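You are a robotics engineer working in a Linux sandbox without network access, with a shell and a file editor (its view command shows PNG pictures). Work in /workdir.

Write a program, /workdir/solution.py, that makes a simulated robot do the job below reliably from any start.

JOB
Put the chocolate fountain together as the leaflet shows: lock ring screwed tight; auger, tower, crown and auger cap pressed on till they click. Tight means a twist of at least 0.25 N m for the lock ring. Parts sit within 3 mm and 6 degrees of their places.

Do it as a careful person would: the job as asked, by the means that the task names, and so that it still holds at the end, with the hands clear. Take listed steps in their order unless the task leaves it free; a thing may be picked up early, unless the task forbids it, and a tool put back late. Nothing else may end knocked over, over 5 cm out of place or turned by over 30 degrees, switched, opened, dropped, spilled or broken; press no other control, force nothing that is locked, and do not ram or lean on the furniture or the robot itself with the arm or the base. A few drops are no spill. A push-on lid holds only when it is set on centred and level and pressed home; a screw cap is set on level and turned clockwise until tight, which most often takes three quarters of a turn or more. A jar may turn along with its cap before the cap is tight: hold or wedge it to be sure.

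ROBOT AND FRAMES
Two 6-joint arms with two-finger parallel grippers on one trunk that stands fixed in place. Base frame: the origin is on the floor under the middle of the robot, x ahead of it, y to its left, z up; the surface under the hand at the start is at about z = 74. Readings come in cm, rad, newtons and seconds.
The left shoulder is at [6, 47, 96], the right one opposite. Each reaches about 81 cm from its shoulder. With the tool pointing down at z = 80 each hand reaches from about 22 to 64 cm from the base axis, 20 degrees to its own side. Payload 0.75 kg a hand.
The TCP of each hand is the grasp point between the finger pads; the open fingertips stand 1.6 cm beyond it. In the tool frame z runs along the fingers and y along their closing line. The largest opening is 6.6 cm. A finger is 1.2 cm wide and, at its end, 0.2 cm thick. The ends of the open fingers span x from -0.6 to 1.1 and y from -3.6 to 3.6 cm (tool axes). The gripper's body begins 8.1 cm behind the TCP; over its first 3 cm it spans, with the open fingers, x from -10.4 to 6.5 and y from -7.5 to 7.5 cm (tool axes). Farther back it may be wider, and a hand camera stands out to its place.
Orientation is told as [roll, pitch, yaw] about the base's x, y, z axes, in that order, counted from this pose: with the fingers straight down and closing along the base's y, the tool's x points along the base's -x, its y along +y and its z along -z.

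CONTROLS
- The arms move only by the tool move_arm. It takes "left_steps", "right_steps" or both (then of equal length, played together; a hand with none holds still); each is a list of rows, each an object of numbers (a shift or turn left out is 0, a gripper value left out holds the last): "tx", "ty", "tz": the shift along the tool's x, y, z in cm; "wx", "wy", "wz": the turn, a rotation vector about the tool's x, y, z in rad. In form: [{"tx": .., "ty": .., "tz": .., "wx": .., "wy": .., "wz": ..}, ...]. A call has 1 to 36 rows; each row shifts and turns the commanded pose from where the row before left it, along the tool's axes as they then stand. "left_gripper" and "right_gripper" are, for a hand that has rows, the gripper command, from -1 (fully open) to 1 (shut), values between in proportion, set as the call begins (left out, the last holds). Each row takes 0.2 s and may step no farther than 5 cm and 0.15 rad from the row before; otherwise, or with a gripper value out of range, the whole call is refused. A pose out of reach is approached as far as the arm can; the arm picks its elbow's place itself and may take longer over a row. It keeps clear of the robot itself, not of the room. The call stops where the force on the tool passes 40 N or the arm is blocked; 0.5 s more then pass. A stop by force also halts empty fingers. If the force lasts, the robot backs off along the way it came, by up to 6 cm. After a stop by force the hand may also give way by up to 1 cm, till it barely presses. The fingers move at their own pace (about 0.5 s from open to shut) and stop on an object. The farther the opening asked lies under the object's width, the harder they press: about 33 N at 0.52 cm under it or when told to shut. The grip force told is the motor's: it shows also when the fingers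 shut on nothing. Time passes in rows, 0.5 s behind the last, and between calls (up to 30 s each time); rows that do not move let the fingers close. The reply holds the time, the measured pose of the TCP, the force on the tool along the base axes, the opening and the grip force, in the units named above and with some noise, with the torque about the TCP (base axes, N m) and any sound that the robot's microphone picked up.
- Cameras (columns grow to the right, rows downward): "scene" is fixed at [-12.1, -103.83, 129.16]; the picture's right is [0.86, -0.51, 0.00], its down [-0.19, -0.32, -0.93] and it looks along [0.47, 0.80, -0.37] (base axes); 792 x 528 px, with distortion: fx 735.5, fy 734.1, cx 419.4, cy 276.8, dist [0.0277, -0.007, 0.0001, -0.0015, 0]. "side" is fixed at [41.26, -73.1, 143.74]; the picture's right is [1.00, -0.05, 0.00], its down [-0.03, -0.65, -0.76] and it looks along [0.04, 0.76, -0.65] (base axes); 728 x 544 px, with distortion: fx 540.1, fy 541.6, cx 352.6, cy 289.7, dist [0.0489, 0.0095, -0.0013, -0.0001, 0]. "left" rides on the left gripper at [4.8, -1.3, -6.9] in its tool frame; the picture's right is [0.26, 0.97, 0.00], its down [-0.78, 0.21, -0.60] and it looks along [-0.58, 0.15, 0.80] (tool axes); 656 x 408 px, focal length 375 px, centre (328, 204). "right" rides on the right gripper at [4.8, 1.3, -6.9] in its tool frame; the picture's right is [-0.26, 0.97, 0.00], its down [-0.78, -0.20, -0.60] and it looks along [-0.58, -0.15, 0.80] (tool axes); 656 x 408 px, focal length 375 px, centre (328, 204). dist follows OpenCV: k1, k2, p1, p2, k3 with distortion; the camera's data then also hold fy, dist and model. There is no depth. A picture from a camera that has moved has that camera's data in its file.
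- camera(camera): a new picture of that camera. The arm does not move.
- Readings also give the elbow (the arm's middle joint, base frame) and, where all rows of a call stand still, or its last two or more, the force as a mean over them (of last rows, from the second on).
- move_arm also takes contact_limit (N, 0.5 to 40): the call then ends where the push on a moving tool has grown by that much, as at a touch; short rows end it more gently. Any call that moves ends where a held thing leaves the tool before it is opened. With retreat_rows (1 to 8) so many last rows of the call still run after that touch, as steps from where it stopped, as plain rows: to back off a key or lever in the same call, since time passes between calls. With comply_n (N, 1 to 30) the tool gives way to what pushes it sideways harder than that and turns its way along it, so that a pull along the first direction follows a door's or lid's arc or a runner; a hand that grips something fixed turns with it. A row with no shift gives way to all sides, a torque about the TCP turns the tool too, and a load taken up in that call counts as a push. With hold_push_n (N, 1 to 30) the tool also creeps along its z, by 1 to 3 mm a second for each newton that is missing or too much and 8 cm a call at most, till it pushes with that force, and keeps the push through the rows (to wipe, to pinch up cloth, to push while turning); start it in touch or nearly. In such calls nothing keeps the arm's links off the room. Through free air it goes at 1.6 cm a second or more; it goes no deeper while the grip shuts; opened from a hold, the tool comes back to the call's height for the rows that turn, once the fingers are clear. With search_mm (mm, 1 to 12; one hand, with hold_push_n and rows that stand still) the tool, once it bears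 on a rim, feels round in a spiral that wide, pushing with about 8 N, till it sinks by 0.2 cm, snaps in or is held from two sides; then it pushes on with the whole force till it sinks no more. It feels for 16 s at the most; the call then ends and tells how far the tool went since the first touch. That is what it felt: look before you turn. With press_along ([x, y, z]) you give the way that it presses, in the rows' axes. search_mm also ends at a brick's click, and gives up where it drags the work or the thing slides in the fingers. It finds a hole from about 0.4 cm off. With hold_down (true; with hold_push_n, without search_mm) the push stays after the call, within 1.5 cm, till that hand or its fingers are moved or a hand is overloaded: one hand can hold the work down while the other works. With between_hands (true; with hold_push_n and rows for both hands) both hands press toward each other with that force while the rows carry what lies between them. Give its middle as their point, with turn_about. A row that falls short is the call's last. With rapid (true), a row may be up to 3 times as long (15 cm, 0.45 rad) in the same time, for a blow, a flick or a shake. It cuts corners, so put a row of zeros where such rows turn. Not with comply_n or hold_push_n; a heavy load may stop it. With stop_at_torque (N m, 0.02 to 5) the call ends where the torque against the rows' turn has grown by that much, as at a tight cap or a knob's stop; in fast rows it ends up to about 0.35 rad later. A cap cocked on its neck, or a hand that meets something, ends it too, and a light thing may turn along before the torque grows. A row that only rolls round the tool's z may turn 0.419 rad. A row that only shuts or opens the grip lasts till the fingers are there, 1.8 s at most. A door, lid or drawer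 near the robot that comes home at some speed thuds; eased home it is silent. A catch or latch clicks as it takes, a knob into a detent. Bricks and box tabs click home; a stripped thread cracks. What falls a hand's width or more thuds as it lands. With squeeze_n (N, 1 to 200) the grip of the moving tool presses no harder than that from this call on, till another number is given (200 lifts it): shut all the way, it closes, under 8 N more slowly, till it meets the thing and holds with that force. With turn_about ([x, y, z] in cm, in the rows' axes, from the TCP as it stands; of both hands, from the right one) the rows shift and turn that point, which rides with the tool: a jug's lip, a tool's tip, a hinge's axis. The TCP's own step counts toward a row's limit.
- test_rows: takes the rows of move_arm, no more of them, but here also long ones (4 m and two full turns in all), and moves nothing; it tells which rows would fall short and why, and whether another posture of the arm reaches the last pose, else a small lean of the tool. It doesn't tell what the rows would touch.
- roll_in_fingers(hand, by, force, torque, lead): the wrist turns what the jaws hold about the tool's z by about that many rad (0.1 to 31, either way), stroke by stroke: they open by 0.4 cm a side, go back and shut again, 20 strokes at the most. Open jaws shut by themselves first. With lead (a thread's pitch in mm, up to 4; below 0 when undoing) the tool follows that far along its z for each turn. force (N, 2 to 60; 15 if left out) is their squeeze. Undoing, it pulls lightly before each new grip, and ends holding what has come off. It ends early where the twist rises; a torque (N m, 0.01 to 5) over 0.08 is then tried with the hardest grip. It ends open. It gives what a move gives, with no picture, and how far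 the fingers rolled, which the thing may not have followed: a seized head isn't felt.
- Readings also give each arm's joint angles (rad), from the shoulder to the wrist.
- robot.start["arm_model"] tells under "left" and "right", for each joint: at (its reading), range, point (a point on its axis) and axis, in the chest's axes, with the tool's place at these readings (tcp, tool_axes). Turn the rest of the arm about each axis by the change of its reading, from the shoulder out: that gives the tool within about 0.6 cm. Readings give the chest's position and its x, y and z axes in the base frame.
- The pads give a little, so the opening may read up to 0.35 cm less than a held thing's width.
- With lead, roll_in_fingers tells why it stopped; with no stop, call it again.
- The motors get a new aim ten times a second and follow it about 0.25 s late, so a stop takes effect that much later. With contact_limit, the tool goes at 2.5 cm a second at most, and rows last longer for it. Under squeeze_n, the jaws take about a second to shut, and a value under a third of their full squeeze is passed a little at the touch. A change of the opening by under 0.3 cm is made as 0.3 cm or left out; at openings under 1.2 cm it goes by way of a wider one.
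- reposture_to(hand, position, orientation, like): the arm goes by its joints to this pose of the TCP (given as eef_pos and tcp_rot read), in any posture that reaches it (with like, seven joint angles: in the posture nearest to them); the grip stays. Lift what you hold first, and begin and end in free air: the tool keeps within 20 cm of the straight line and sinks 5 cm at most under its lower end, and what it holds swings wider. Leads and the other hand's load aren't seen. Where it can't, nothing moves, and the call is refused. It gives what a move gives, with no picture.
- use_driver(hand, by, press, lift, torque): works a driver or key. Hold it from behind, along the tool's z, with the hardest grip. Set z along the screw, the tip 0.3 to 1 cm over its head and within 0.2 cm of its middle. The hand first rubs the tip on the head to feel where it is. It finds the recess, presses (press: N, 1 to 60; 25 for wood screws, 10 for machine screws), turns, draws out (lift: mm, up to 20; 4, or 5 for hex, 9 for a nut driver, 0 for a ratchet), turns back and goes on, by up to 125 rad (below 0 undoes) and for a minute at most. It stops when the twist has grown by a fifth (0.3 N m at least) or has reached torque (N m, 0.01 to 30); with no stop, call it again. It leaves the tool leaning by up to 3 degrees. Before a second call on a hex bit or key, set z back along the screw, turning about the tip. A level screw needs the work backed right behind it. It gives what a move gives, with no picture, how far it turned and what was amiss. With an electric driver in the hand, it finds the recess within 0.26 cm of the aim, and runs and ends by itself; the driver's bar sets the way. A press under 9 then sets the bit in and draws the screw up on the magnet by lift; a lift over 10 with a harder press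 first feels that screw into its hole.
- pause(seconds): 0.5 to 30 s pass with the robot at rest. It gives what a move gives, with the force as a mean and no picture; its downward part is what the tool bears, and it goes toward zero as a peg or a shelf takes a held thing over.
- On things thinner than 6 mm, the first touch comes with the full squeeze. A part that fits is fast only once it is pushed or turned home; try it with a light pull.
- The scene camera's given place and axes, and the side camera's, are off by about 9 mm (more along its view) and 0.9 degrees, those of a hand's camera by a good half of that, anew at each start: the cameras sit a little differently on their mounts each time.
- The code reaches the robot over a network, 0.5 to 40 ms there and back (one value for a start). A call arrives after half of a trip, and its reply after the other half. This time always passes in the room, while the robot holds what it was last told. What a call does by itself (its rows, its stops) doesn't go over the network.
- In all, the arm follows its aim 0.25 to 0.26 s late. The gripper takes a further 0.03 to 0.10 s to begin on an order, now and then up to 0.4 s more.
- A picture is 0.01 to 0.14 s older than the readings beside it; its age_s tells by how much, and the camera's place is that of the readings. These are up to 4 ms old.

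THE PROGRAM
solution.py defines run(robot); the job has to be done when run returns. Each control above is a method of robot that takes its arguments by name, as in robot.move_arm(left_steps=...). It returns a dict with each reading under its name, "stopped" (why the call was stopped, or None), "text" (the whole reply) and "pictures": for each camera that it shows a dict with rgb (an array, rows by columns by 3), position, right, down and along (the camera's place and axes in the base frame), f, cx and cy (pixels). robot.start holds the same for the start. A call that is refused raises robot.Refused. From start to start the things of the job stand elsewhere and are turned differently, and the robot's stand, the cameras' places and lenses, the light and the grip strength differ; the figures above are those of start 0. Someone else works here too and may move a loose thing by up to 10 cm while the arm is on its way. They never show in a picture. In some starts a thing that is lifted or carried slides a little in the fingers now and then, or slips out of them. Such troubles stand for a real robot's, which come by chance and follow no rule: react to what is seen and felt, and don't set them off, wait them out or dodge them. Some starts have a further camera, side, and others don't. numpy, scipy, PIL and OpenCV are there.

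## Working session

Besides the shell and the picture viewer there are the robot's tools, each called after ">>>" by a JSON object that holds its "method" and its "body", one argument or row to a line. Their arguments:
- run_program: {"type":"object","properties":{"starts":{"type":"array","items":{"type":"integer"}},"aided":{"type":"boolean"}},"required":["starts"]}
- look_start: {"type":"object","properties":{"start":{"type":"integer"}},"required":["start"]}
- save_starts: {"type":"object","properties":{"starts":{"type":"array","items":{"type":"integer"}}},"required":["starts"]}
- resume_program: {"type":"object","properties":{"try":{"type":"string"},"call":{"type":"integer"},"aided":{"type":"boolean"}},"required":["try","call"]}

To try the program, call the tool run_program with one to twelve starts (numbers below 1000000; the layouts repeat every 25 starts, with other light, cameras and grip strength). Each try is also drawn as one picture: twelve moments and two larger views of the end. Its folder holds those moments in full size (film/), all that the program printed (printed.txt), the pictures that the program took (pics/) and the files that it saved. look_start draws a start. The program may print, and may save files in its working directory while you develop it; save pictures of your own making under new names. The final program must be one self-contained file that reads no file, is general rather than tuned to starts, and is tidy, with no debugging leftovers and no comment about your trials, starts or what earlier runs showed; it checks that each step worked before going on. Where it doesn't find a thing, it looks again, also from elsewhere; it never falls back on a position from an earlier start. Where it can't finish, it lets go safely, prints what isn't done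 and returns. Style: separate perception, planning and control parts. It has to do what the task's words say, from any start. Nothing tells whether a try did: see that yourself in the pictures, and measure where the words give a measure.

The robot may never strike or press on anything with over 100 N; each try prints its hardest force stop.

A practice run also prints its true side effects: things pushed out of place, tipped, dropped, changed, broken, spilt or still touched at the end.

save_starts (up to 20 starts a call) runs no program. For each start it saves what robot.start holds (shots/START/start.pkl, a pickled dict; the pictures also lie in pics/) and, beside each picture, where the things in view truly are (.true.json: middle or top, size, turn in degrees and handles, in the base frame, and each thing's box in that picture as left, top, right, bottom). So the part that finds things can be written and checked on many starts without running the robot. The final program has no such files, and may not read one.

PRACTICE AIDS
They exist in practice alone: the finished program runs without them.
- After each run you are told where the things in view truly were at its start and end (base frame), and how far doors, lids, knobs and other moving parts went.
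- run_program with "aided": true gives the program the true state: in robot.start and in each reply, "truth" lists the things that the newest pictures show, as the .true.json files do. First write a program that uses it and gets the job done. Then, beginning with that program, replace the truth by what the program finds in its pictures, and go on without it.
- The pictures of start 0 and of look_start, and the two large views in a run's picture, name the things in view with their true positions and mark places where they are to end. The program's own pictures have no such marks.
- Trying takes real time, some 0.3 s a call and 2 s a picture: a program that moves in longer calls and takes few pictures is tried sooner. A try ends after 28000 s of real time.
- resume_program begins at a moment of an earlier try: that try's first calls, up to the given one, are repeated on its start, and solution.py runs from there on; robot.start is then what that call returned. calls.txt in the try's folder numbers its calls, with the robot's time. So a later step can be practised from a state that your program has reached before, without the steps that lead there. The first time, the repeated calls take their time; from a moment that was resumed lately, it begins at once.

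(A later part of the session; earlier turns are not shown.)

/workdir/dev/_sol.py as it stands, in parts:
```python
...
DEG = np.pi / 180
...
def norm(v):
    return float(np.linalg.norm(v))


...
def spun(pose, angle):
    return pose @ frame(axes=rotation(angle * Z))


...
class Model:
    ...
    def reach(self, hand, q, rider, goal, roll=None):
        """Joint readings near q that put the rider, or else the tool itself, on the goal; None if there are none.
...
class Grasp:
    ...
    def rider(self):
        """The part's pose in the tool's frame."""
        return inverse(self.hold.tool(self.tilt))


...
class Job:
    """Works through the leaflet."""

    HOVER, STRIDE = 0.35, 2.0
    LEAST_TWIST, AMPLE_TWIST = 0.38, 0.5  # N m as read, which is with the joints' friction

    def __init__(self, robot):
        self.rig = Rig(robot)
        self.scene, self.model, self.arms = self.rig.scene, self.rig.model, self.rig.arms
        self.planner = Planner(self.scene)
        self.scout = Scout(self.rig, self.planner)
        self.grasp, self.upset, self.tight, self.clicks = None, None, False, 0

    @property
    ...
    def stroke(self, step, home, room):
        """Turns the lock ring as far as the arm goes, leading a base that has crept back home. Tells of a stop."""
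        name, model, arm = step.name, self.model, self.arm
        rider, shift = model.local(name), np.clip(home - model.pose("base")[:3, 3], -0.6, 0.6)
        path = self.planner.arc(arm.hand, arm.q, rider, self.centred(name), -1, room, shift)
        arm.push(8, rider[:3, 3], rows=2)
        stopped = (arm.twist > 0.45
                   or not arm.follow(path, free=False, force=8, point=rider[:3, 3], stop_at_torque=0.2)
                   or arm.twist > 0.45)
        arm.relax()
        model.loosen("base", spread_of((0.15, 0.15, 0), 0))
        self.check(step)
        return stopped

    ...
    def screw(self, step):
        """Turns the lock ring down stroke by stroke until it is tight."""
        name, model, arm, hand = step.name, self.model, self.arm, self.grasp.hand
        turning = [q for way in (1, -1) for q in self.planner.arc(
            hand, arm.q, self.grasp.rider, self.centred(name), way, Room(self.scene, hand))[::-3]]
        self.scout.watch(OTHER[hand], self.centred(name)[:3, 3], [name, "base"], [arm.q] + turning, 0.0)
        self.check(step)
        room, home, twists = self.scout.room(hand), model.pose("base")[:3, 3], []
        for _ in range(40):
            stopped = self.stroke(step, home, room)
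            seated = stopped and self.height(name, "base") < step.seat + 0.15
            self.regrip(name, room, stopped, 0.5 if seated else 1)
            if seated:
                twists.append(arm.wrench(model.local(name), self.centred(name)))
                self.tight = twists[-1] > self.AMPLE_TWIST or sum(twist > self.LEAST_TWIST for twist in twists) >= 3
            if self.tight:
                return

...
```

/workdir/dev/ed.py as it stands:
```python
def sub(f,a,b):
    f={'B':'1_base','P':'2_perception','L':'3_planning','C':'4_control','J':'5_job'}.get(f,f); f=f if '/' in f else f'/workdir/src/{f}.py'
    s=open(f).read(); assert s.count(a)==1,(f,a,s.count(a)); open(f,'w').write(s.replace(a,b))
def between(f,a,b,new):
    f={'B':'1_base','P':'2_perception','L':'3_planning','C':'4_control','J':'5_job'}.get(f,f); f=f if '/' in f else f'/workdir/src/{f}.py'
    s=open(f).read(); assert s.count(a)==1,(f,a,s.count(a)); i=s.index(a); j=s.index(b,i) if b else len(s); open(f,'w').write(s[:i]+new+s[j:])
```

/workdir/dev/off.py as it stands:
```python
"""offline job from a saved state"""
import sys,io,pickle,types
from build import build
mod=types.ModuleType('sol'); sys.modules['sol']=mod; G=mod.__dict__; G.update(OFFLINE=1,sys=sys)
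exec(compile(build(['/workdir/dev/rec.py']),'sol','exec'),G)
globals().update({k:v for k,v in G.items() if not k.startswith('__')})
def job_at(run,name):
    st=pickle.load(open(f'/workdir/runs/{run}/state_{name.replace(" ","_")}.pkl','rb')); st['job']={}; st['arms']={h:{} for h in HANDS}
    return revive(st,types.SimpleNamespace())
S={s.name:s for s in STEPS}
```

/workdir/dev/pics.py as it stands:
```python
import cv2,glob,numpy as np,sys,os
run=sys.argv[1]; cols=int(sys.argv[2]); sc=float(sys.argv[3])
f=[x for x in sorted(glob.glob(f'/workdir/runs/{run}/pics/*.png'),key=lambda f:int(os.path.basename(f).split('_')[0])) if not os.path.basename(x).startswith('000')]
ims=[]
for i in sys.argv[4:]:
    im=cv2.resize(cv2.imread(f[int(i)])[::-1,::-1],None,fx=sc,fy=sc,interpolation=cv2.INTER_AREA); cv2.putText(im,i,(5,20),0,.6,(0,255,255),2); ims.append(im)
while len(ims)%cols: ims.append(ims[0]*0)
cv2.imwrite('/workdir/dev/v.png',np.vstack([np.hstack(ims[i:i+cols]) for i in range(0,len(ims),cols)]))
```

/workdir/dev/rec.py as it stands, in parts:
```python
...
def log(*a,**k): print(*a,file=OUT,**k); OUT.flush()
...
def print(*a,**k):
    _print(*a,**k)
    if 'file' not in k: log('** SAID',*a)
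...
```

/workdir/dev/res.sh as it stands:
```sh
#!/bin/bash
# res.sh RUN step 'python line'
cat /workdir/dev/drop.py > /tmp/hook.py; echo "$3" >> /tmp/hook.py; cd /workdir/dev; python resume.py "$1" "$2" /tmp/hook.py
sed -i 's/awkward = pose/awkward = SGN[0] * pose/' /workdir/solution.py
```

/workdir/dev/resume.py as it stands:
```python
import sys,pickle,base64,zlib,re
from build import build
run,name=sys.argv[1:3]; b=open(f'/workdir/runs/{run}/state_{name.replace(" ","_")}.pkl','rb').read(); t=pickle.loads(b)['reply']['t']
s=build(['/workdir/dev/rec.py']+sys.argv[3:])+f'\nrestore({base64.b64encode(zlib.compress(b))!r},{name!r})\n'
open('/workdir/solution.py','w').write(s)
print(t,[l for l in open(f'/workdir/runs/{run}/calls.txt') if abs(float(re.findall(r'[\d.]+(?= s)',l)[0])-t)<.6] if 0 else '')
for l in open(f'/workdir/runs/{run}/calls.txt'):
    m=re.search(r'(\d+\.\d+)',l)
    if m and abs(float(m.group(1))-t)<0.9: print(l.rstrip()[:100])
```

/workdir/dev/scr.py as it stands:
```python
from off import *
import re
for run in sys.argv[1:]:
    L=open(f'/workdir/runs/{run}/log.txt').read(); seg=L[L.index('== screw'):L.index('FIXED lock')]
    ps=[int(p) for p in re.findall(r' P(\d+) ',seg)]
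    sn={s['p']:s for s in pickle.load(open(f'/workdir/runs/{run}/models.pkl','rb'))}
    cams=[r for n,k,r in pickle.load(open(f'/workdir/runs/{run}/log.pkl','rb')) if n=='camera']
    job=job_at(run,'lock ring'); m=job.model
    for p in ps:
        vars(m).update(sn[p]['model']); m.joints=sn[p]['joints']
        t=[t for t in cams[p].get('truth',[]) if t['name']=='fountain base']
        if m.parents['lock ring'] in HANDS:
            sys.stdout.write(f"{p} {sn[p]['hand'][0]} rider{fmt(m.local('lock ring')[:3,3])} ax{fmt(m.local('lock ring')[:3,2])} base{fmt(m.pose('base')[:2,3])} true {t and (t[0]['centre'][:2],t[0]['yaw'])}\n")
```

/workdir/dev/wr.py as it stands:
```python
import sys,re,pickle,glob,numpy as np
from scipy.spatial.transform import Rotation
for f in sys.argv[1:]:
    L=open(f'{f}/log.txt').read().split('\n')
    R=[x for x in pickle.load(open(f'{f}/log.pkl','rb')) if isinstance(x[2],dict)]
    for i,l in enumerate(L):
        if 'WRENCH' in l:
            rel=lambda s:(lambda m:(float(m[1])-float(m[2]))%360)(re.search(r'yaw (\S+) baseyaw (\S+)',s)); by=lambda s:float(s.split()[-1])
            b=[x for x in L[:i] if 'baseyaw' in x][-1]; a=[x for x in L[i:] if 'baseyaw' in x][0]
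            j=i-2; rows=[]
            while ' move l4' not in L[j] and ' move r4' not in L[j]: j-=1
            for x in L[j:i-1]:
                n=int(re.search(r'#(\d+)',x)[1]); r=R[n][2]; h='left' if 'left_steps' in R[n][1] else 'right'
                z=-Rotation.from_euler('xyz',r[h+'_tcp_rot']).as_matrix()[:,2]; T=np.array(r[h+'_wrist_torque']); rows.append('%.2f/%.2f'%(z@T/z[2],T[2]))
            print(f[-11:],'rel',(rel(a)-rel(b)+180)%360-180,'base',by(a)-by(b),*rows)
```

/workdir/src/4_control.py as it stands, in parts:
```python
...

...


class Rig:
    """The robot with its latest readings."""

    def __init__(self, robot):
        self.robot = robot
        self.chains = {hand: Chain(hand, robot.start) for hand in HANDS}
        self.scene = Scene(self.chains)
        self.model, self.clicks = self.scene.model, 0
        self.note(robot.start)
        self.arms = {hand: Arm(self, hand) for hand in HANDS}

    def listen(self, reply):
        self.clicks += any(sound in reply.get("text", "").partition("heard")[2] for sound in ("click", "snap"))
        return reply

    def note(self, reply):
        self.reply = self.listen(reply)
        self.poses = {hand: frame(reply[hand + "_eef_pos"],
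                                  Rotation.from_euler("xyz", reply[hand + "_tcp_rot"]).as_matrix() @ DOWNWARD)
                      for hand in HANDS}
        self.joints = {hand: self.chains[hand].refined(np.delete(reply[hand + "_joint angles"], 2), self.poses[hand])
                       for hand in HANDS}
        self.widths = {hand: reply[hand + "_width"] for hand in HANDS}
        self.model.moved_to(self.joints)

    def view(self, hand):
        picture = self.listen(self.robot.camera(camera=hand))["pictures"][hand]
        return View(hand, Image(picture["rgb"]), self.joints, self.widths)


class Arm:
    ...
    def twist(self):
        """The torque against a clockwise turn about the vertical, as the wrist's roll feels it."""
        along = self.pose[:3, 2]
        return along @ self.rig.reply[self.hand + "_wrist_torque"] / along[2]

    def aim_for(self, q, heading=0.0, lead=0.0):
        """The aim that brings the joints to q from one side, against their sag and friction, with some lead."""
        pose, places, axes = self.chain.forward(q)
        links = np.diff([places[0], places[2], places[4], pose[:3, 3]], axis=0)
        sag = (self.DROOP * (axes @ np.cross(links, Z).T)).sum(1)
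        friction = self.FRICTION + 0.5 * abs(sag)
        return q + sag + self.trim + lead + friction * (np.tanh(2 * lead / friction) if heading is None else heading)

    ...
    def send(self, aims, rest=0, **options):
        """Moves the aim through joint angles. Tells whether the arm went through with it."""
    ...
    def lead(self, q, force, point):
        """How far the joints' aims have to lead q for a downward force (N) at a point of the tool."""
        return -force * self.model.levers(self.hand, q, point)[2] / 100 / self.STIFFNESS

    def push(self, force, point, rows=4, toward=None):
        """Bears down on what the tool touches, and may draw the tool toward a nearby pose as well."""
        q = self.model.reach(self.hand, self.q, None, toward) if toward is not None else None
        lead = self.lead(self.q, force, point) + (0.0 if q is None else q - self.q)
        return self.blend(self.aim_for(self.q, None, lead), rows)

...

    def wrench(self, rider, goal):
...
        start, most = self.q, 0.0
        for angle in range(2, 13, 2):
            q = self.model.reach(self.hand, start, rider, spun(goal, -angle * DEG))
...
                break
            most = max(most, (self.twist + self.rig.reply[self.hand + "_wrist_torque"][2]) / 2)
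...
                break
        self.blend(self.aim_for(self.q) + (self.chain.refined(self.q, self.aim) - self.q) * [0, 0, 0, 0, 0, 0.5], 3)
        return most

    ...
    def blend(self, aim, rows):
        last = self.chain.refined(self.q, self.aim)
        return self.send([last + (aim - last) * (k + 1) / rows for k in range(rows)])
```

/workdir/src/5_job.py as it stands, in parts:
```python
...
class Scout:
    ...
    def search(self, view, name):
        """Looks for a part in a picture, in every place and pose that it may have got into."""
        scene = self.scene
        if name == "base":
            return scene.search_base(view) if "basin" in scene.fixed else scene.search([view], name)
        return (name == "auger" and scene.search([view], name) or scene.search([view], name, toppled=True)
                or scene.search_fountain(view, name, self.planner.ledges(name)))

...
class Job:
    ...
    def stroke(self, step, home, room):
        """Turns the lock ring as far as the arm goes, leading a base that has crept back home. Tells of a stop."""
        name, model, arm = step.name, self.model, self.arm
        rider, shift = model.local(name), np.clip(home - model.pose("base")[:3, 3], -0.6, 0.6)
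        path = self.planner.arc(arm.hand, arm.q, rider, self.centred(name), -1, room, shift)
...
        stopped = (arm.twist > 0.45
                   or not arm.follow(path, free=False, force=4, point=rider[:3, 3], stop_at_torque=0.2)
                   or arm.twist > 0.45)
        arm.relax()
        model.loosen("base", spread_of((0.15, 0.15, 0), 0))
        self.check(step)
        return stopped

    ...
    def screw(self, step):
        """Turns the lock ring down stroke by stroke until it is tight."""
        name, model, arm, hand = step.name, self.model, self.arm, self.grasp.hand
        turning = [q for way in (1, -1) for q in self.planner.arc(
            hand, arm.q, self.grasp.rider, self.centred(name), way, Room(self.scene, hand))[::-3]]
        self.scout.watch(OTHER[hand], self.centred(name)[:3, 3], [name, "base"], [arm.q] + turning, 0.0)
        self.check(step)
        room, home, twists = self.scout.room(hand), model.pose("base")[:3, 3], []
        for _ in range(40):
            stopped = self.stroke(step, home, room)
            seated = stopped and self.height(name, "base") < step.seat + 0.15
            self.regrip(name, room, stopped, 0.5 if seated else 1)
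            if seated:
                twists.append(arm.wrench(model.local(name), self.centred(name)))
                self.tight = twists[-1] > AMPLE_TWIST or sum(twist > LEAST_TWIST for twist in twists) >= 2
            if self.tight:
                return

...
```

```bash
cd /workdir/runs; for r in 037_start55 038_start61; do grep -E "took|torque grew" $r/log.txt | cut -c1-100; grep -B30 -m1 "\*\* W" $r/log.txt | grep "  >" | sed 's/.*tilt//' ; grep -E "\*\* W|Error" $r/log.txt; done
```

```text
    took left tilt 0 cost 0.0
    took left tilt 0 cost 1.2
  #97 t=295.8 move l29 (38.40 12.88 83.78) F(1 -0 0) T-0.51 w 4.88 31.6 stopped in row 17 (left hand
 0 yaw -75.0 baseyaw 105.0
 0 yaw 177.0 baseyaw 105.0
 0 yaw 174.0 baseyaw 103.0
** W 0 -0.07 0.57/0.57(1,0N) 0.50/0.50(2,1N) 0.40/0.40(5,0N) 0.53/0.53(6,-1N) 0.61/0.61(8,0N) 0.52/0.52(11,-0N) dz 0.01  0 yaw 174.0 baseyaw 103.0
** W 3 0.00 0.65/0.65(0,9N) 0.64/0.64(2,7N) 0.61/0.61(4,5N) 0.52/0.52(6,6N) 0.47/0.47(9,5N) 0.43/0.43(11,5N) dz -0.08  0 yaw 173.0 baseyaw 103.0
** W 6 0.04 0.71/0.71(0,11N) 0.79/0.79(2,11N) 0.94/0.94(3,10N) dz -0.02  0 yaw 169.0 baseyaw 103.0
** W 9 0.00 0.46/0.46(1,13N) 0.40/0.40(3,12N) 0.34/0.34(5,11N) 0.20/0.20(7,11N) 0.49/0.49(9,12N) 0.60/0.60(10,12N) dz -0.25  0 yaw 169.0 baseyaw 103.0
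** W 12 -0.03 0.44/0.44(1,17N) 0.46/0.46(3,16N) 0.39/0.39(5,16N) 0.36/0.36(7,14N) 0.30/0.30(9,14N) 0.18/0.18(12,12N) dz -0.45  0 yaw 169.0 baseyaw 103.0
** W 0 0.12 0.63/0.63(1,1N) 0.67/0.67(2,-0N) 0.66/0.66(4,-0N) 0.59/0.59(6,-0N) 0.65/0.65(8,0N) 0.56/0.56(11,-0N) dz 0.01 t 0 yaw 160.0 baseyaw 94.0
** W 3 -0.05 0.47/0.47(1,4N) 0.42/0.42(3,5N) 0.44/0.44(5,3N) 0.60/0.60(6,4N) 0.66/0.66(8,4N) 0.80/0.80(10,4N) dz -0.04 t 0 yaw 158.0 baseyaw 92.0
** W 6 0.03 0.60/0.60(1,9N) 0.56/0.56(3,9N) 0.52/0.52(5,9N) 0.50/0.50(7,6N) 0.35/0.35(9,7N) 0.36/0.36(11,7N) dz -0.17 t 0 yaw 158.0 baseyaw 92.0
** W 9 0.06 0.56/0.56(1,14N) 0.50/0.50(3,13N) 0.57/0.57(5,11N) 0.51/0.51(7,11N) 0.48/0.48(9,9N) 0.42/0.42(11,10N) dz -0.29 t 0 yaw 158.0 baseyaw 92.0
** W 12 0.04 0.77/0.77(0,16N) 0.56/0.56(3,14N) 0.61/0.61(4,15N) 0.51/0.51(7,14N) 0.50/0.50(8,12N) 0.43/0.43(11,11N) dz -0.40 t 0 yaw 158.0 baseyaw 92.0
    took left tilt 24 cost 0.4
    took left tilt 30 cost 4.8
  #168 t=355.4 move l13 (52.81 1.23 83.30) F(4 -3 4) T-0.34 w 4.82 28.0 stopped in row 8 (left hand)
 0 yaw -54.0 baseyaw 1.0
 0 yaw -104.0 baseyaw 1.0
 0 yaw -107.0 baseyaw 1.0
** W 0 0.00 0.27/0.43(1,2N) 0.37/0.46(3,3N) 0.47/0.53(5,1N) 0.47/0.51(7,1N) 0.31/0.42(9,0N) 0.50/0.52(11,-0N) dz -0.04 t 0 yaw -107.0 baseyaw 1.0
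** W 3 0.02 0.25/0.55(1,8N) 0.49/0.71(3,7N) 0.50/0.77(4,9N) 0.60/0.65(6,8N) 0.54/0.61(8,8N) 0.38/0.39(11,4N) dz -0.17 t 0 yaw -112.0 baseyaw 1.0
** W 6 -0.08 0.11/0.36(1,12N) 0.65/0.77(2,12N) 0.79/0.85(4,11N) dz -0.10 t 0 yaw -112.0 baseyaw 1.0
** W 9 -0.08 0.34/0.48(1,15N) 0.19/0.30(3,13N) 0.15/0.37(5,13N) 0.00/0.23(7,14N) 0.17/0.34(9,13N) 0.20/0.35(11,13N) dz -0.54 t 0 yaw -112.0 baseyaw 1.0
** W 12 -0.06 0.04/0.25(1,18N) 0.05/0.26(3,16N) 0.03/0.19(5,16N) 0.04/0.27(7,17N) 0.18/0.39(9,16N) 0.46/0.58(10,16N) dz -0.65 t 0 yaw -112.0 baseyaw 1.0
** W 0 -0.08 0.50/0.61(1,2N) 0.56/0.63(3,1N) 0.48/0.53(5,1N) 0.47/0.54(7,1N) 0.32/0.51(9,-0N) 0.36/0.51(11,0N) dz -0.09 t 0 yaw -112.0 baseyaw 1.0
** W 3 -0.12 0.30/0.43(1,8N) 0.14/0.34(3,8N) 0.19/0.33(5,8N) 0.19/0.39(7,8N) 0.55/0.66(8,8N) 0.61/0.78(10,8N) dz -0.17 t 0 yaw -112.0 baseyaw 1.0
** W 6 0.01 0.44/0.60(1,11N) 0.47/0.55(2,12N) 0.27/0.43(5,11N) 0.05/0.21(7,10N) 0.13/0.26(9,11N) 0.11/0.36(11,12N) dz -0.37 t 0 yaw -113.0 baseyaw 1.0
** W 9 -0.29 0.23/0.39(1,17N) 0.14/0.31(3,16N) 0.02/0.24(5,14N) 0.03/0.16(7,14N) 0.13/0.43(9,12N) 0.32/0.58(11,13N) dz -0.50 t 0 yaw -113.0 baseyaw 1.0
** W 12 -0.11 0.28/0.44(1,18N) 0.27/0.42(3,17N) 0.12/0.30(5,16N) 0.10/0.21(7,16N) 0.06/0.20(10,16N) -0.01/0.21(12,16N) dz -0.80 t 0 yaw -113.0 baseyaw 1.0
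```

```bash
cd /workdir/dev; grep -n "def wrench" -A14 ../src/4_control.py; python - <<'E'
from ed import *
between('C','    def wrench(self, rider, goal):','        self.blend(self.aim_for(self.q) + (self.chain','''    def wrench(self, rider, goal):
        """Twists what the fingers hold clockwise, under a light push. Gives the most twist."""
        self.push(3, rider[:3, 3], rows=2)
        start, most = self.q, 0.0
        for angle in range(2, 13, 2):
            q = self.model.reach(self.hand, start, rider, spun(goal, -angle * DEG))
            if q is None or not self.send([self.aim_for(q, None, self.lead(q, 3, rider[:3, 3]))]):
                break
            most = max(most, (self.twist + self.rig.reply[self.hand + "_wrist_torque"][2]) / 2)
            if most > AMPLE_TWIST:
                break
''')
sub('C','''class Rig:
''','''LEAST_TWIST, AMPLE_TWIST = 0.4, 0.5  # N m as read, which is with the joints' friction


class Rig:
''')
sub('J','''    LEAST_TWIST, AMPLE_TWIST = 0.38, 0.5  # N m as read, which is with the joints' friction
''','')
sub('J','twists[-1] > self.AMPLE_TWIST or sum(twist > self.LEAST_TWIST for twist in twists) >= 3','twists[-1] > AMPLE_TWIST or sum(twist > LEAST_TWIST for twist in twists) >= 2')
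sub('J','arm.push(8, rider[:3, 3], rows=2)','arm.push(4, rider[:3, 3], rows=2)')
sub('J','force=8, point','force=4, point')
E
./res.sh 033_start58 "lock ring" 'only("lock ring")'
```

```text
197:    def wrench(self, rider, goal):
198-        """Twists what the fingers hold clockwise while bearing down, so that the base stays. Gives the most twist."""
199-        self.push(10, rider[:3, 3])
200-        start, height, most = self.q, self.pose[2, 3], 0.0
201-        for angle in range(2, 13, 2):
202-            q = self.model.reach(self.hand, start, rider, spun(goal, -angle * DEG))
203-            if q is None or not self.send([self.aim_for(q, None, self.lead(q, 9 + angle, rider[:3, 3]))]):
204-                break
205-            most = max(most, (self.twist + self.rig.reply[self.hand + "_wrist_torque"][2]) / 2)
206-            if most > 0.55 or self.pose[2, 3] < height - 0.25:
207-                break
208-        self.blend(self.aim_for(self.q) + (self.chain.refined(self.q, self.aim) - self.q) * [0, 0, 0, 0, 0, 0.5], 3)
209-        return most
210-
211-    def relax(self):
125.9 
123 125.9 s move_arm
124 125.9 s camera
125 126.0 s camera
```

>>> {"method": "resume_program", "body": {
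  "try": "033_start58",
  "call": 125,
  "aided": true
}}

```text
start 58: the program ran to its end; ended at 318 s after 145 calls; force stops 0; side effects: none; picture: runs/039_start58/film.png
truly, at the start (base frame, cm): fountain base middle [52.5, 6.1, 79.0], turned 165.0 degrees; fountain basin middle [35.7, 43.6, 76.0], turned 105.0 degrees; sealing ring middle [32.7, 0.5, 74.4], turned 149.0 degrees; large tier middle [36.9, -13.6, 75.8], turned 177.0 degrees; medium tier middle [54.4, -13.8, 75.5], turned 35.0 degrees; small tier middle [32.8, -30.7, 75.3], turned -126.0 degrees; lock ring middle [38.0, 9.9, 74.7], turned 28.0 degrees; auger middle [51.0, 40.6, 82.8], turned 88.0 degrees; fountain tower middle [65.4, -32.3, 76.2], turned -47.0 degrees; fountain crown middle [49.3, -27.0, 75.3], turned -135.0 degrees; auger cap middle [55.8, 26.1, 74.9], turned -54.0 degrees; basket slat middle [43.5, -45.7, 76.4], turned 0.0 degrees; basket slat middle [43.5, -48.9, 76.4], turned 0.0 degrees; auger block middle [51.0, 40.6, 74.9], turned -92.0 degrees
truly, at the end (base frame, cm): fountain base middle [51.7, 6.0, 79.0], turned 159.0 degrees; fountain basin middle [51.7, 6.1, 82.2], turned 59.0 degrees; sealing ring middle [51.7, 6.1, 81.0], turned 166.0 degrees; large tier middle [36.9, -13.6, 75.8], turned 177.0 degrees; medium tier middle [54.4, -13.8, 75.5], turned 35.0 degrees; small tier middle [32.8, -30.7, 75.3], turned -126.0 degrees; lock ring middle [51.7, 6.0, 82.1], turned 18.0 degrees; auger middle [51.0, 40.6, 82.8], turned 88.0 degrees; fountain tower middle [65.4, -32.3, 76.2], turned -47.0 degrees; fountain crown middle [49.3, -27.0, 75.3], turned -135.0 degrees; auger cap middle [55.8, 26.1, 74.9], turned -54.0 degrees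; fountain leaflet middle [77.9, 2.6, 87.3], turned -89.0 degrees; auger block middle [51.0, 40.6, 74.9], turned -92.0 degrees; basket slat middle [43.5, -45.7, 76.4], turned 0.0 degrees; basket slat middle [43.5, -48.9, 76.4], turned 0.0 degrees; slat block middle [43.5, -50.5, 74.9], turned -90.0 degrees
Not put on: auger, tower, large tier, medium tier, small tier, crown, auger cap
```

```bash
cd /workdir/dev; ./res.sh 033_start56 "lock ring" 'only("lock ring")'
```

```text
131.2 
126 131.2 s move_arm
127 131.2 s camera
128 131.4 s camera
```

>>> {"method": "resume_program", "body": {
  "try": "033_start56",
  "call": 128,
  "aided": true
}}

```text
start 56: the program ran to its end; ended at 316 s after 131 calls; force stops 0; side effects: none; picture: runs/040_start56/film.png
truly, at the start (base frame, cm): fountain base middle [47.0, 7.0, 79.0], turned -136.0 degrees; fountain basin middle [36.9, 31.9, 76.0], turned 83.0 degrees; sealing ring middle [71.8, 35.3, 74.4], turned -30.0 degrees; large tier middle [30.8, -19.3, 75.8], turned 10.0 degrees; medium tier middle [58.1, -12.6, 75.5], turned -3.0 degrees; small tier middle [31.9, -35.5, 75.3], turned 80.0 degrees; lock ring middle [52.5, 23.9, 74.7], turned -146.0 degrees; auger middle [52.8, 45.7, 82.8], turned 80.0 degrees; fountain tower middle [49.1, -33.0, 76.2], turned 28.0 degrees; fountain crown middle [62.8, -26.1, 75.3], turned 66.0 degrees; auger cap middle [61.7, 35.2, 74.9], turned 45.0 degrees; basket slat middle [43.5, -45.7, 76.4], turned 0.0 degrees; basket slat middle [43.5, -48.9, 76.4], turned 0.0 degrees
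truly, at the end (base frame, cm): fountain base middle [46.9, 7.5, 79.0], turned -132.0 degrees; fountain basin middle [46.8, 7.5, 82.2], turned 79.0 degrees; sealing ring middle [46.9, 7.5, 81.0], turned -9.0 degrees; large tier middle [30.8, -19.3, 75.8], turned 10.0 degrees; medium tier middle [58.1, -12.6, 75.5], turned -3.0 degrees; small tier middle [31.9, -35.5, 75.3], turned 80.0 degrees; lock ring middle [46.9, 7.5, 82.1], turned -149.0 degrees; auger middle [52.8, 45.7, 82.8], turned 80.0 degrees; fountain tower middle [49.1, -33.0, 76.2], turned 28.0 degrees; fountain crown middle [62.8, -26.1, 75.3], turned 66.0 degrees; auger cap middle [61.7, 35.2, 74.9], turned 45.0 degrees; fountain leaflet middle [79.3, 5.5, 87.3], turned -99.0 degrees; basket slat middle [43.5, -45.7, 76.4], turned 0.0 degrees; auger block middle [52.8, 45.7, 74.9], turned -100.0 degrees; basket slat middle [43.5, -48.9, 76.4], turned 0.0 degrees; slat block middle [43.5, -50.5, 74.9], turned -90.0 degrees
Not put on: auger, tower, large tier, medium tier, small tier, crown, auger cap
```

```bash
cd /workdir/dev; R=$(ls ../runs | tail -2); echo $R; python scr.py $R | grep " r "; for r in $R; do python wr.py ../runs/$r; grep WRENCH ../runs/$r/log.txt; done 2>&1 | tail -8
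```

```text
039_start58 040_start56
23 r rider(0.72 -0.01 1.88) ax(-0.50 0.00 -0.87) base(52.54 6.08) true ([52.5, 6.1], 165.0)
25 r rider(0.69 -0.02 1.88) ax(-0.48 0.01 -0.88) base(52.52 6.18) true ([52.5, 6.2], 166.0)
27 r rider(0.79 -0.01 1.77) ax(-0.48 0.01 -0.88) base(52.52 6.27) true ([52.5, 6.2], 166.0)
29 r rider(0.77 -0.01 1.71) ax(-0.48 0.01 -0.88) base(52.49 6.28) true ([52.4, 6.2], 166.0)
31 r rider(0.82 -0.01 1.75) ax(-0.48 0.01 -0.88) base(52.40 6.25) true ([52.3, 6.2], 165.0)
33 r rider(0.82 -0.00 1.71) ax(-0.48 -0.00 -0.88) base(52.11 6.16) true ([52.0, 6.0], 161.0)
35 r rider(0.82 -0.00 1.68) ax(-0.47 -0.00 -0.88) base(51.98 6.08) true ([51.9, 6.0], 160.0)
37 r rider(0.93 -0.00 1.80) ax(-0.48 -0.00 -0.88) base(51.95 6.13) true ([51.9, 6.0], 160.0)
39 r rider(0.88 -0.00 1.79) ax(-0.47 -0.00 -0.88) base(51.95 6.10) true ([51.9, 6.0], 160.0)
41 r rider(1.16 0.01 1.58) ax(-0.52 -0.01 -0.86) base(51.74 6.06) true ([51.7, 6.0], 159.0)
23 r rider(0.35 0.00 1.95) ax(-0.15 -0.00 -0.99) base(46.81 7.14) true ([47.0, 7.0], -136.0)
25 r rider(1.38 0.02 3.36) ax(-0.23 -0.05 -0.97) base(46.71 6.97) true ([47.0, 7.0], -136.0)
27 r rider(0.42 0.02 1.89) ax(-0.22 -0.04 -0.98) base(46.68 7.09) true ([47.0, 7.0], -136.0)
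29 r rider(0.38 -0.00 2.04) ax(-0.13 0.00 -0.99) base(46.69 7.45) true ([46.9, 7.4], -132.0)
31 r rider(0.42 -0.00 1.83) ax(-0.13 0.00 -0.99) base(46.61 7.57) true ([46.9, 7.5], -131.0)
33 r rider(0.28 0.00 2.08) ax(-0.12 -0.00 -0.99) base(46.60 7.47) true ([46.9, 7.5], -131.0)
35 r rider(0.25 -0.00 1.91) ax(-0.13 0.00 -0.99) base(46.61 7.46) true ([46.9, 7.5], -131.0)
37 r rider(0.22 0.00 1.95) ax(-0.13 -0.00 -0.99) base(46.56 7.45) true ([46.9, 7.5], -132.0)
KeyError: 'right_tcp_rot'
    WRENCH 0.5640290784761625
Traceback (most recent call last):
  File "/workdir/dev/wr.py", line 14, in <module>
    z=-Rotation.from_euler('xyz',r[h+'_tcp_rot']).as_matrix()[:,2]; T=np.array(r[h+'_wrist_torque']); rows.append('%.2f/%.2f'%(z@T/z[2],T[2]))
                                 ~^^^^^^^^^^^^^^
KeyError: 'right_tcp_rot'
    WRENCH 0.6704239812141136
```

```bash
cd /workdir/runs; grep -B14 -A24 "== screw" 040_start56/log.txt | sed 's/the commanded pose is now the measured one//' | cut -c1-190; cd ../dev; python pics.py 040_start56 2 0.8 22 23 24 25
```

```text
== take lock ring
  #42 t=170.1 repo r0 (28.81 -39.93 105.77) F(-1 2 -4) T-0.09 w 6.59 0.0
  #43 t=171.3 repo l0 (46.35 7.34 90.12) F(-9 8 -1) T-0.07 w 6.59 0.1
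  #44 P19 l base:0.75/84 basin:0.97/297 medium tier:0.90/94 crown:0.78/112 lock ring:0.89/176 
  #45 t=172.6 move l3 (46.64 7.06 86.50) F(2 -2 3) T-0.10 w 6.59 0.1
  #46 P20 l base:0.79/95 basin:0.95/303 medium tier:0.86/66 crown:0.76/112 lock ring:0.95/261 (disturbed) sealing ring:1.00/28 
  #47 t=173.9 move l3 (46.97 6.97 83.97) F(0 0 2) T0.06 w 6.59 0.0
  #48 P21 l base:0.84/102 (disturbed) basin:0.80/286 crown:0.80/109 lock ring:0.93/305 (disturbed) sealing ring:0.95/58 
  #49 t=174.9 move l1 (47.16 6.83 84.30) F(-5 5 -1) T0.03 w 6.59 0.1
  #50 t=175.6 move l1 (46.98 6.95 83.95) F(6 -6 -0) T0.03 w 6.59 0.1
  #51 t=176.3 move l1 (47.02 6.89 84.06) F(-4 3 -3) T0.05 w 6.59 0.1
    settled True (0.02 0.01 0.05) (-0.0 0.2) q (44 46 61 -0 64 -6)
    took left tilt 8 cost 1.8
  #52 t=177.7 move l1 (46.93 6.80 84.08) F(-4 3 0) T0.06 w 4.8 33.0
== screw lock ring
== watch right 0.0
  #53 t=180.0 repo r0 (49.62 -9.63 91.15) F(-9 -4 0) T-0.03 w 6.59 0.0
  #54 P22 l base:0.90/100 (disturbed) basin:0.81/228 lock ring:0.94/254 (disturbed) sealing ring:0.98/49 
  #55 P23 r (disturbed) base:0.56/84 basin:0.76/211 (disturbed) lock ring:0.68/37 sealing ring:0.61/41 
    > lock ring mid(-0.15 0.60 6.43) foot(-0.17 0.67) lean(2.0 -5.4) TRUE(0.0 0.0 8.0) tilt 0 yaw -147.0 baseyaw -136.0
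  #56 t=181.3 move l2 (46.94 6.79 84.07) F(3 -4 8) T-0.02 w 4.8 32.6
  #57 t=185.6 move l15 (46.90 6.79 83.91) F(-7 7 1) T0.18 w 4.84 32.6
  #58 t=186.8 move l3 (46.90 6.79 83.90) F(0 0 -1) T-0.17 w 4.84 33.4
  #59 P24 l base:0.78/120 basin:0.64/250 lock ring:0.43/42 sealing ring:0.28/53 NOT ['lock ring']
  #60 P25 r base:0.57/54 basin:0.69/204 sealing ring:0.68/34 
  #61 P26 l base:0.76/122 basin:0.66/250 lock ring:0.95/252 (disturbed) sealing ring:0.79/78 
  #62 P27 r base:0.58/43 basin:0.70/201 lock ring:0.79/38 sealing ring:0.65/37 
    > lock ring mid(-0.05 -0.05 7.94) foot(-0.05 -0.05) lean(-0.0 -0.1) TRUE(0.0 0.0 7.9) tilt 0 yaw 116.0 baseyaw -136.0
  #63 t=188.3 move l1 (46.88 6.81 83.91) F(-5 4 -1) T-0.03 w 6.24 0.0
  #64 t=194.9 move l30 (46.79 6.91 84.11) F(-11 10 0) T-0.10 w 6.24 0.1
  #65 t=195.7 move l1 (46.88 6.78 84.19) F(4 -6 1) T0.08 w 6.24 0.0
  #66 t=196.4 move l1 (46.77 7.00 83.86) F(7 -8 -1) T0.05 w 6.24 0.0
  #67 t=197.1 move l1 (46.81 6.96 84.07) F(-4 4 -2) T0.05 w 6.24 0.1
    settled True (0.07 -0.03 -0.02) (0.0 0.2) q (47 55 43 -8 84 103)
  #68 t=198.5 move l1 (46.90 6.90 84.13) F(8 -8 -0) T0.04 w 4.84 33.0
  #69 t=199.5 move l2 (46.92 6.88 84.10) F(2 -0 10) T-0.06 w 4.84 33.1
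  #70 t=209.0 move l29 (46.74 7.14 83.94) F(-6 6 3) T0.17 w 4.84 33.2
  #71 t=210.1 move l3 (46.75 7.13 83.94) F(1 -1 1) T-0.02 w 4.84 33.5
  #72 P28 l base:0.83/104 basin:0.83/251 lock ring:0.94/250 (disturbed) sealing ring:0.93/59 
```

View /workdir/dev/v.png

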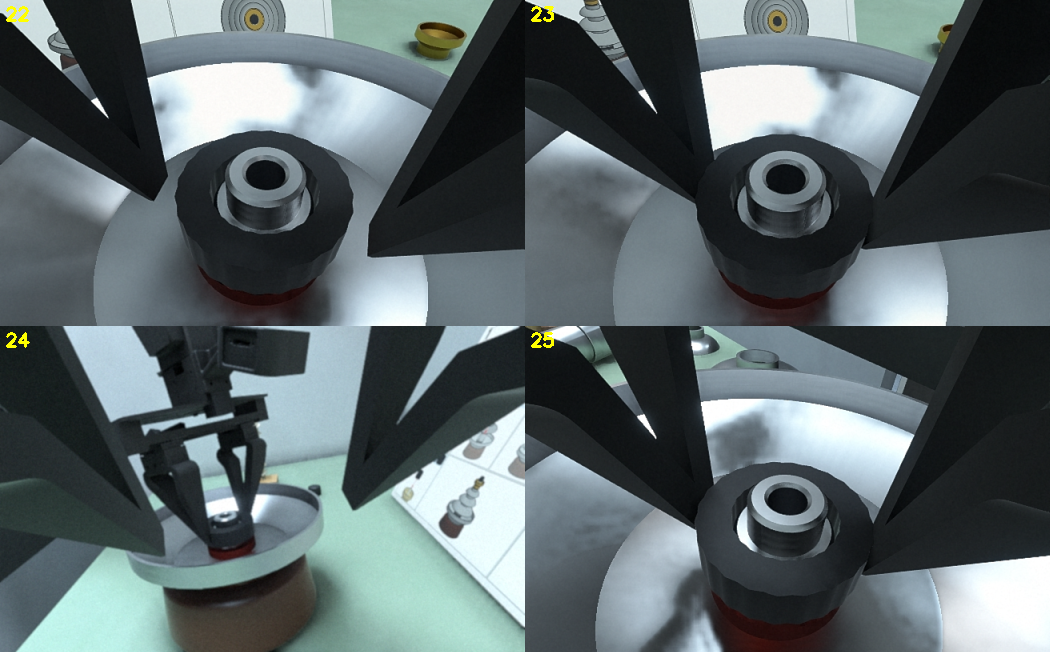

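```bash
cd /workdir/dev; cat > err.py <<'E'
import sys,re,numpy as np
n=0
for f in sys.argv[1:]:
    L=open(f+'/log.txt').read().split('\n')
    for i,l in enumerate(L):
        m=re.search(r'> (.*) mid\((.*?)\).*TRUE\((.*?)\)',l)
        if m:
            n+=1; e=np.array(m[2].split(),float)-np.array(m[3].split(),float)
            if np.linalg.norm(e)>.35:
                g=lambda s:' '.join(re.findall(r' P\d+ \w|(?:\(disturbed\) )?'+m[1]+r':[\d./]+',s))
                print(f[-2:],m[1],e.round(1),g(L[i-2]),g(L[i-1]))
print(n)
E
python err.py ../runs/033_* ../runs/028_* ../runs/027_*
```

```text
50 auger [ 0.8 -0.6 -0. ]  P108 l (disturbed) auger:0.90/68  P109 r
50 large tier [-0.3  0.3 -0. ]  P181 r (disturbed) large tier:0.84/159  P182 l (disturbed) large tier:0.82/89
51 lock ring [ 0.6 -0.9  0.1]  P65 l lock ring:0.95/255  P66 r (disturbed) lock ring:0.90/104
51 auger [-0.3  0.2 -0.2]  P101 l auger:0.95/81  P102 r
51 auger [ 0.1 -0.5  0. ]  P105 l auger:0.90/84  P106 r (disturbed) auger:0.76/219
51 auger [-0.3 -0.2  0.1]  P107 l (disturbed) auger:0.84/80  P108 r (disturbed) auger:0.87/203
51 auger [-0.3 -0.2  0.3]  P110 l auger:0.93/80  P111 r auger:0.86/212
51 auger [-0.3 -0.1 -0.3]  P112 l auger:0.91/87  P113 r (disturbed) auger:0.89/218
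51 auger [-0.4 -0.2 -0.1]  P114 l auger:0.85/80  P115 r (disturbed) auger:0.86/206
51 small tier [-0.7 -0.8 -0. ]  P223 r small tier:0.75/199  P224 l small tier:0.85/68
51 crown [0.2 0.3 0. ]  P244 r crown:0.92/382  P245 l (disturbed) crown:0.82/171
53 sealing ring [-0.3 -0.2 -0.1]  P47 l sealing ring:0.83/340  P48 r
53 crown [-0.5  0.2 -0.1]  P239 r crown:0.90/410  P240 l
54 sealing ring [-0.3  0.5 -0.3]  P51 l sealing ring:0.94/266  P52 r (disturbed) sealing ring:0.77/93
54 lock ring [-0.  -0.4  0.2]  P94 l lock ring:0.94/228  P95 r (disturbed) lock ring:0.91/32
54 tower [ 0.  -0.3 -0.2]  P133 r tower:0.87/339  P134 l
54 medium tier [-0.7 -1.1  0.1]  P195 r (disturbed) medium tier:0.96/89  P196 l medium tier:0.83/121
54 medium tier [-0.8 -1.1  0.1]  P197 r medium tier:0.97/105  P198 l medium tier:0.83/127
54 medium tier [ 0.2 -0.4 -0.1]  P209 r (disturbed) medium tier:0.77/181  P210 l (disturbed) medium tier:0.79/103
54 small tier [-0.5 -0.2 -0. ]  P217 r small tier:0.67/251  P218 l
54 auger cap [-0.3 -0.1  0. ]  P269 l auger cap:0.94/64  P270 r
55 tower [-0.   0.5  0.1]  P138 r tower:0.93/403  P139 l tower:0.81/145
56 lock ring [-0.3 -0.1  0. ]  P68 l lock ring:0.85/313  P69 r (disturbed) lock ring:0.84/50
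56 lock ring [-0.   0.3 -0.2]  P82 l lock ring:0.95/280  P83 r (disturbed) lock ring:0.78/45
56 lock ring [ 0.  -0.5 -0. ]  P86 l lock ring:0.93/262  P87 r lock ring:0.75/40
57 basin [-0.8  0.5  0. ]  P20 l basin:0.83/115  P21 r
57 tower [-0.4  0.3 -0.1]  P133 r tower:0.87/349  P134 l tower:0.67/178
57 large tier [-0.6  0.4  0.1]  P173 r large tier:0.75/183  P174 l large tier:0.52/92
57 large tier [-0.5  0.4  0.2]  P175 r large tier:0.72/181  P176 l large tier:0.52/87
59 small tier [-0.1 -0.4  0. ]  P207 r small tier:0.86/272  P208 l
60 lock ring [-0.3  0.4 -0.2]  P64 l lock ring:0.93/265  P65 r (disturbed) lock ring:0.94/94
60 auger [ 0.1 -0.1 -0.5]  P100 l auger:0.84/103  P101 r
60 medium tier [-0.4  0.2  0.1]  P194 r (disturbed) medium tier:0.67/190  P195 l medium tier:0.84/112
61 lock ring [-0.2 -0.4 -0.1]  P84 l (disturbed) lock ring:0.97/234  P85 r lock ring:0.57/87
61 lock ring [-0.1 -0.4  0.3]  P86 l (disturbed) lock ring:0.74/225  P87 r (disturbed) lock ring:0.87/69
61 lock ring [-0.  -0.3  0.2]  P88 l lock ring:0.44/232  P89 r (disturbed) lock ring:0.91/70
61 lock ring [-0.1 -0.4 -0.2]  P90 l (disturbed) lock ring:0.60/228  P91 r (disturbed) lock ring:0.57/72
61 large tier [ 0.3 -0.3  0. ]  P170 r large tier:0.66/238  P171 l
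61 auger cap [-0.4 -0.4 -0. ]  P268 l auger cap:1.00/77  P269 r
61 auger cap [-0.4 -0.   0. ]  P272 l auger cap:0.99/79  P273 r
62 tower [-0.3  0.  -0.2]  P126 r tower:0.88/373  P127 l
62 tower [-0.1  0.5  0.1]  P140 r tower:0.87/374  P141 l (disturbed) tower:0.88/89
62 small tier [-0.2 -0.5  0.1]  P216 r small tier:0.73/225  P217 l (disturbed) small tier:0.84/62
29 sealing ring [-0.2  0.3 -0.2]  P43 l sealing ring:0.92/326  P44 r sealing ring:0.79/104
29 tower [ 0.2 -0.2 -0.2]  P121 r tower:0.89/341  P122 l
29 tower [ 0.2 -0.2 -0.2]  P131 r tower:0.89/341  P132 l tower:0.77/196
30 medium tier [-0.2  0.3 -0. ]  P187 r medium tier:0.67/264  P188 l
30 small tier [-0.4 -0.5 -0.1]  P215 r small tier:0.83/241  P216 l (disturbed) small tier:0.80/65
30 auger cap [-0.2 -0.   0.4]  P284 l auger cap:0.95/66  P285 r
31 large tier [ 0.  -0.3  0.2]  P159 r large tier:0.68/193  P160 l large tier:0.77/60
32 tower [-0.3  0.3 -0. ]  P131 r tower:0.87/336  P132 l tower:0.74/185
32 tower [-0.3  0.3  0. ]  P133 r tower:0.87/336  P134 l tower:0.80/179
32 large tier [-0.4  0.4  0.2]  P171 r large tier:0.82/190  P172 l (disturbed) large tier:0.48/94
34 lock ring [-0.  -0.5  0.3]  P82 l lock ring:0.92/238  P83 r (disturbed) lock ring:0.92/38
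34 lock ring [-0.  -1.   0.4]  P84 l lock ring:0.30/268  P85 r (disturbed) lock ring:0.94/48
34 lock ring [-0.  -0.8  0.3]  P86 l lock ring:0.47/176  P87 r (disturbed) lock ring:0.83/54
34 crown [ 0.2  0.3 -0. ]  P234 r crown:0.88/419  P235 l crown:0.82/176
35 auger cap [ 0.3 -0.6  0.2]  P265 l auger cap:1.00/68  P266 r (disturbed) auger cap:0.78/27
36 auger [-0.4  0.2 -0.1]  P116 l auger:0.80/82  P117 r
36 auger cap [-0.5 -0.4  0.1]  P269 l auger cap:1.00/73  P270 r
36 auger cap [-0.4 -0.2 -0.1]  P273 l auger cap:1.00/74  P274 r
38 auger cap [-0.3  0.1 -0.1]  P282 l auger cap:0.98/90  P283 r
52 auger [-0.3  0.1  0.1]  P108 l auger:0.93/75  P109 r
12 sealing ring [ 0.2 -0.2  0.2]  P46 l sealing ring:0.83/312  P47 r
12 auger [-0.   0.5 -0.1]  P107 l auger:0.90/100  P108 r
12 auger [-0.   0.4 -0.2]  P109 l auger:0.89/101  P110 r auger:0.78/215
12 medium tier [-0.3 -0.3  0.2]  P188 r medium tier:0.74/272  P189 l
12 small tier [-0.5 -0.7 -0.1]  P216 r small tier:0.74/212  P217 l small tier:0.75/71
12 crown [-0.5  0.2 -0.1]  P247 r crown:0.86/407  P248 l (disturbed) crown:0.82/100
25 large tier [-0.2  0.4 -0.1]  P157 r large tier:0.67/247  P158 l
26 auger [0.5 0.2 0. ]  P102 l auger:0.85/89  P103 r
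26 auger [-0.6 -0.3 -0. ]  P106 l auger:0.89/76  P107 r auger:0.37/224
26 auger [-0.3 -0.2  0. ]  P108 l auger:0.92/87  P109 r auger:0.85/219
26 auger [-0.5 -0.5 -0.2]  P111 l auger:0.92/87  P112 r auger:0.75/225
26 auger [-0.6 -0.5 -0.2]  P113 l auger:0.92/88  P114 r auger:0.79/209
26 auger [-0.3 -0.2 -0.2]  P115 l auger:0.92/88  P116 r auger:0.92/207
27 lock ring [-0.1  0.3 -0.2]  P82 l lock ring:0.94/236  P83 r lock ring:0.81/58
27 tower [-0.4  0.4 -0.2]  P146 r tower:0.96/254  P147 l
27 medium tier [0.  0.4 0.2]  P210 r medium tier:0.73/261  P211 l (disturbed) medium tier:0.96/50
28 auger [ 0.2  0.1 -0.3]  P102 l auger:0.96/93  P103 r auger:0.87/197
28 auger [-0.   0.  -0.4]  P104 l auger:0.95/101  P105 r auger:0.85/202
28 auger cap [0.5 0.1 0.1]  P255 l auger cap:1.00/69  P256 r
2604
```

```bash
cd /workdir/dev; ls; wc -l src/*.py; grep -n "def track" -A70 src/2_perception.py
```

```text
_sol.py
a1.py
a2.py
a3.py
a4.py
a5.py
basemove.py
bench.py
bench_new.pkl
bench_old.pkl
build.py
bundle.py
capv.py
carry.py
colstat.py
cover.py
d1.py
d2.py
d3.py
d4.py
d5.py
d6.py
d7.py
d8.py
d9.py
data.py
drop.py
e1.py
e2.py
e3.py
e4.py
e5.py
ed.py
err.py
fingerfit.py
fingers.pkl
g1.py
g2.py
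g3.py
g4.py
g5.py
inv.py
inv2.py
inv3.py
inv4.py
j1.py
j2.py
j3.py
j4.py
j5.py
kin1.py
kin2.py
kit.py
moves.pkl
off.py
ov0.png
ov1.png
ov2.py
ov3.py
overview.py
p1.py
p2.py
pics.py
rec.py
replay.py
res.sh
resume.py
s1.py
scr.py
sheet.py
show.sh
sum.sh
t1.py
t2.py
t3.py
t4.py
t5.py
t_route.py
t_str.py
tools.py
v.png
v2.png
v3.png
vis.py
wr.py
x1.py
x2.py
x3.py
x4.pywc: 'src/*.py': No such file or directory
grep: src/2_perception.py: No such file or directory
```

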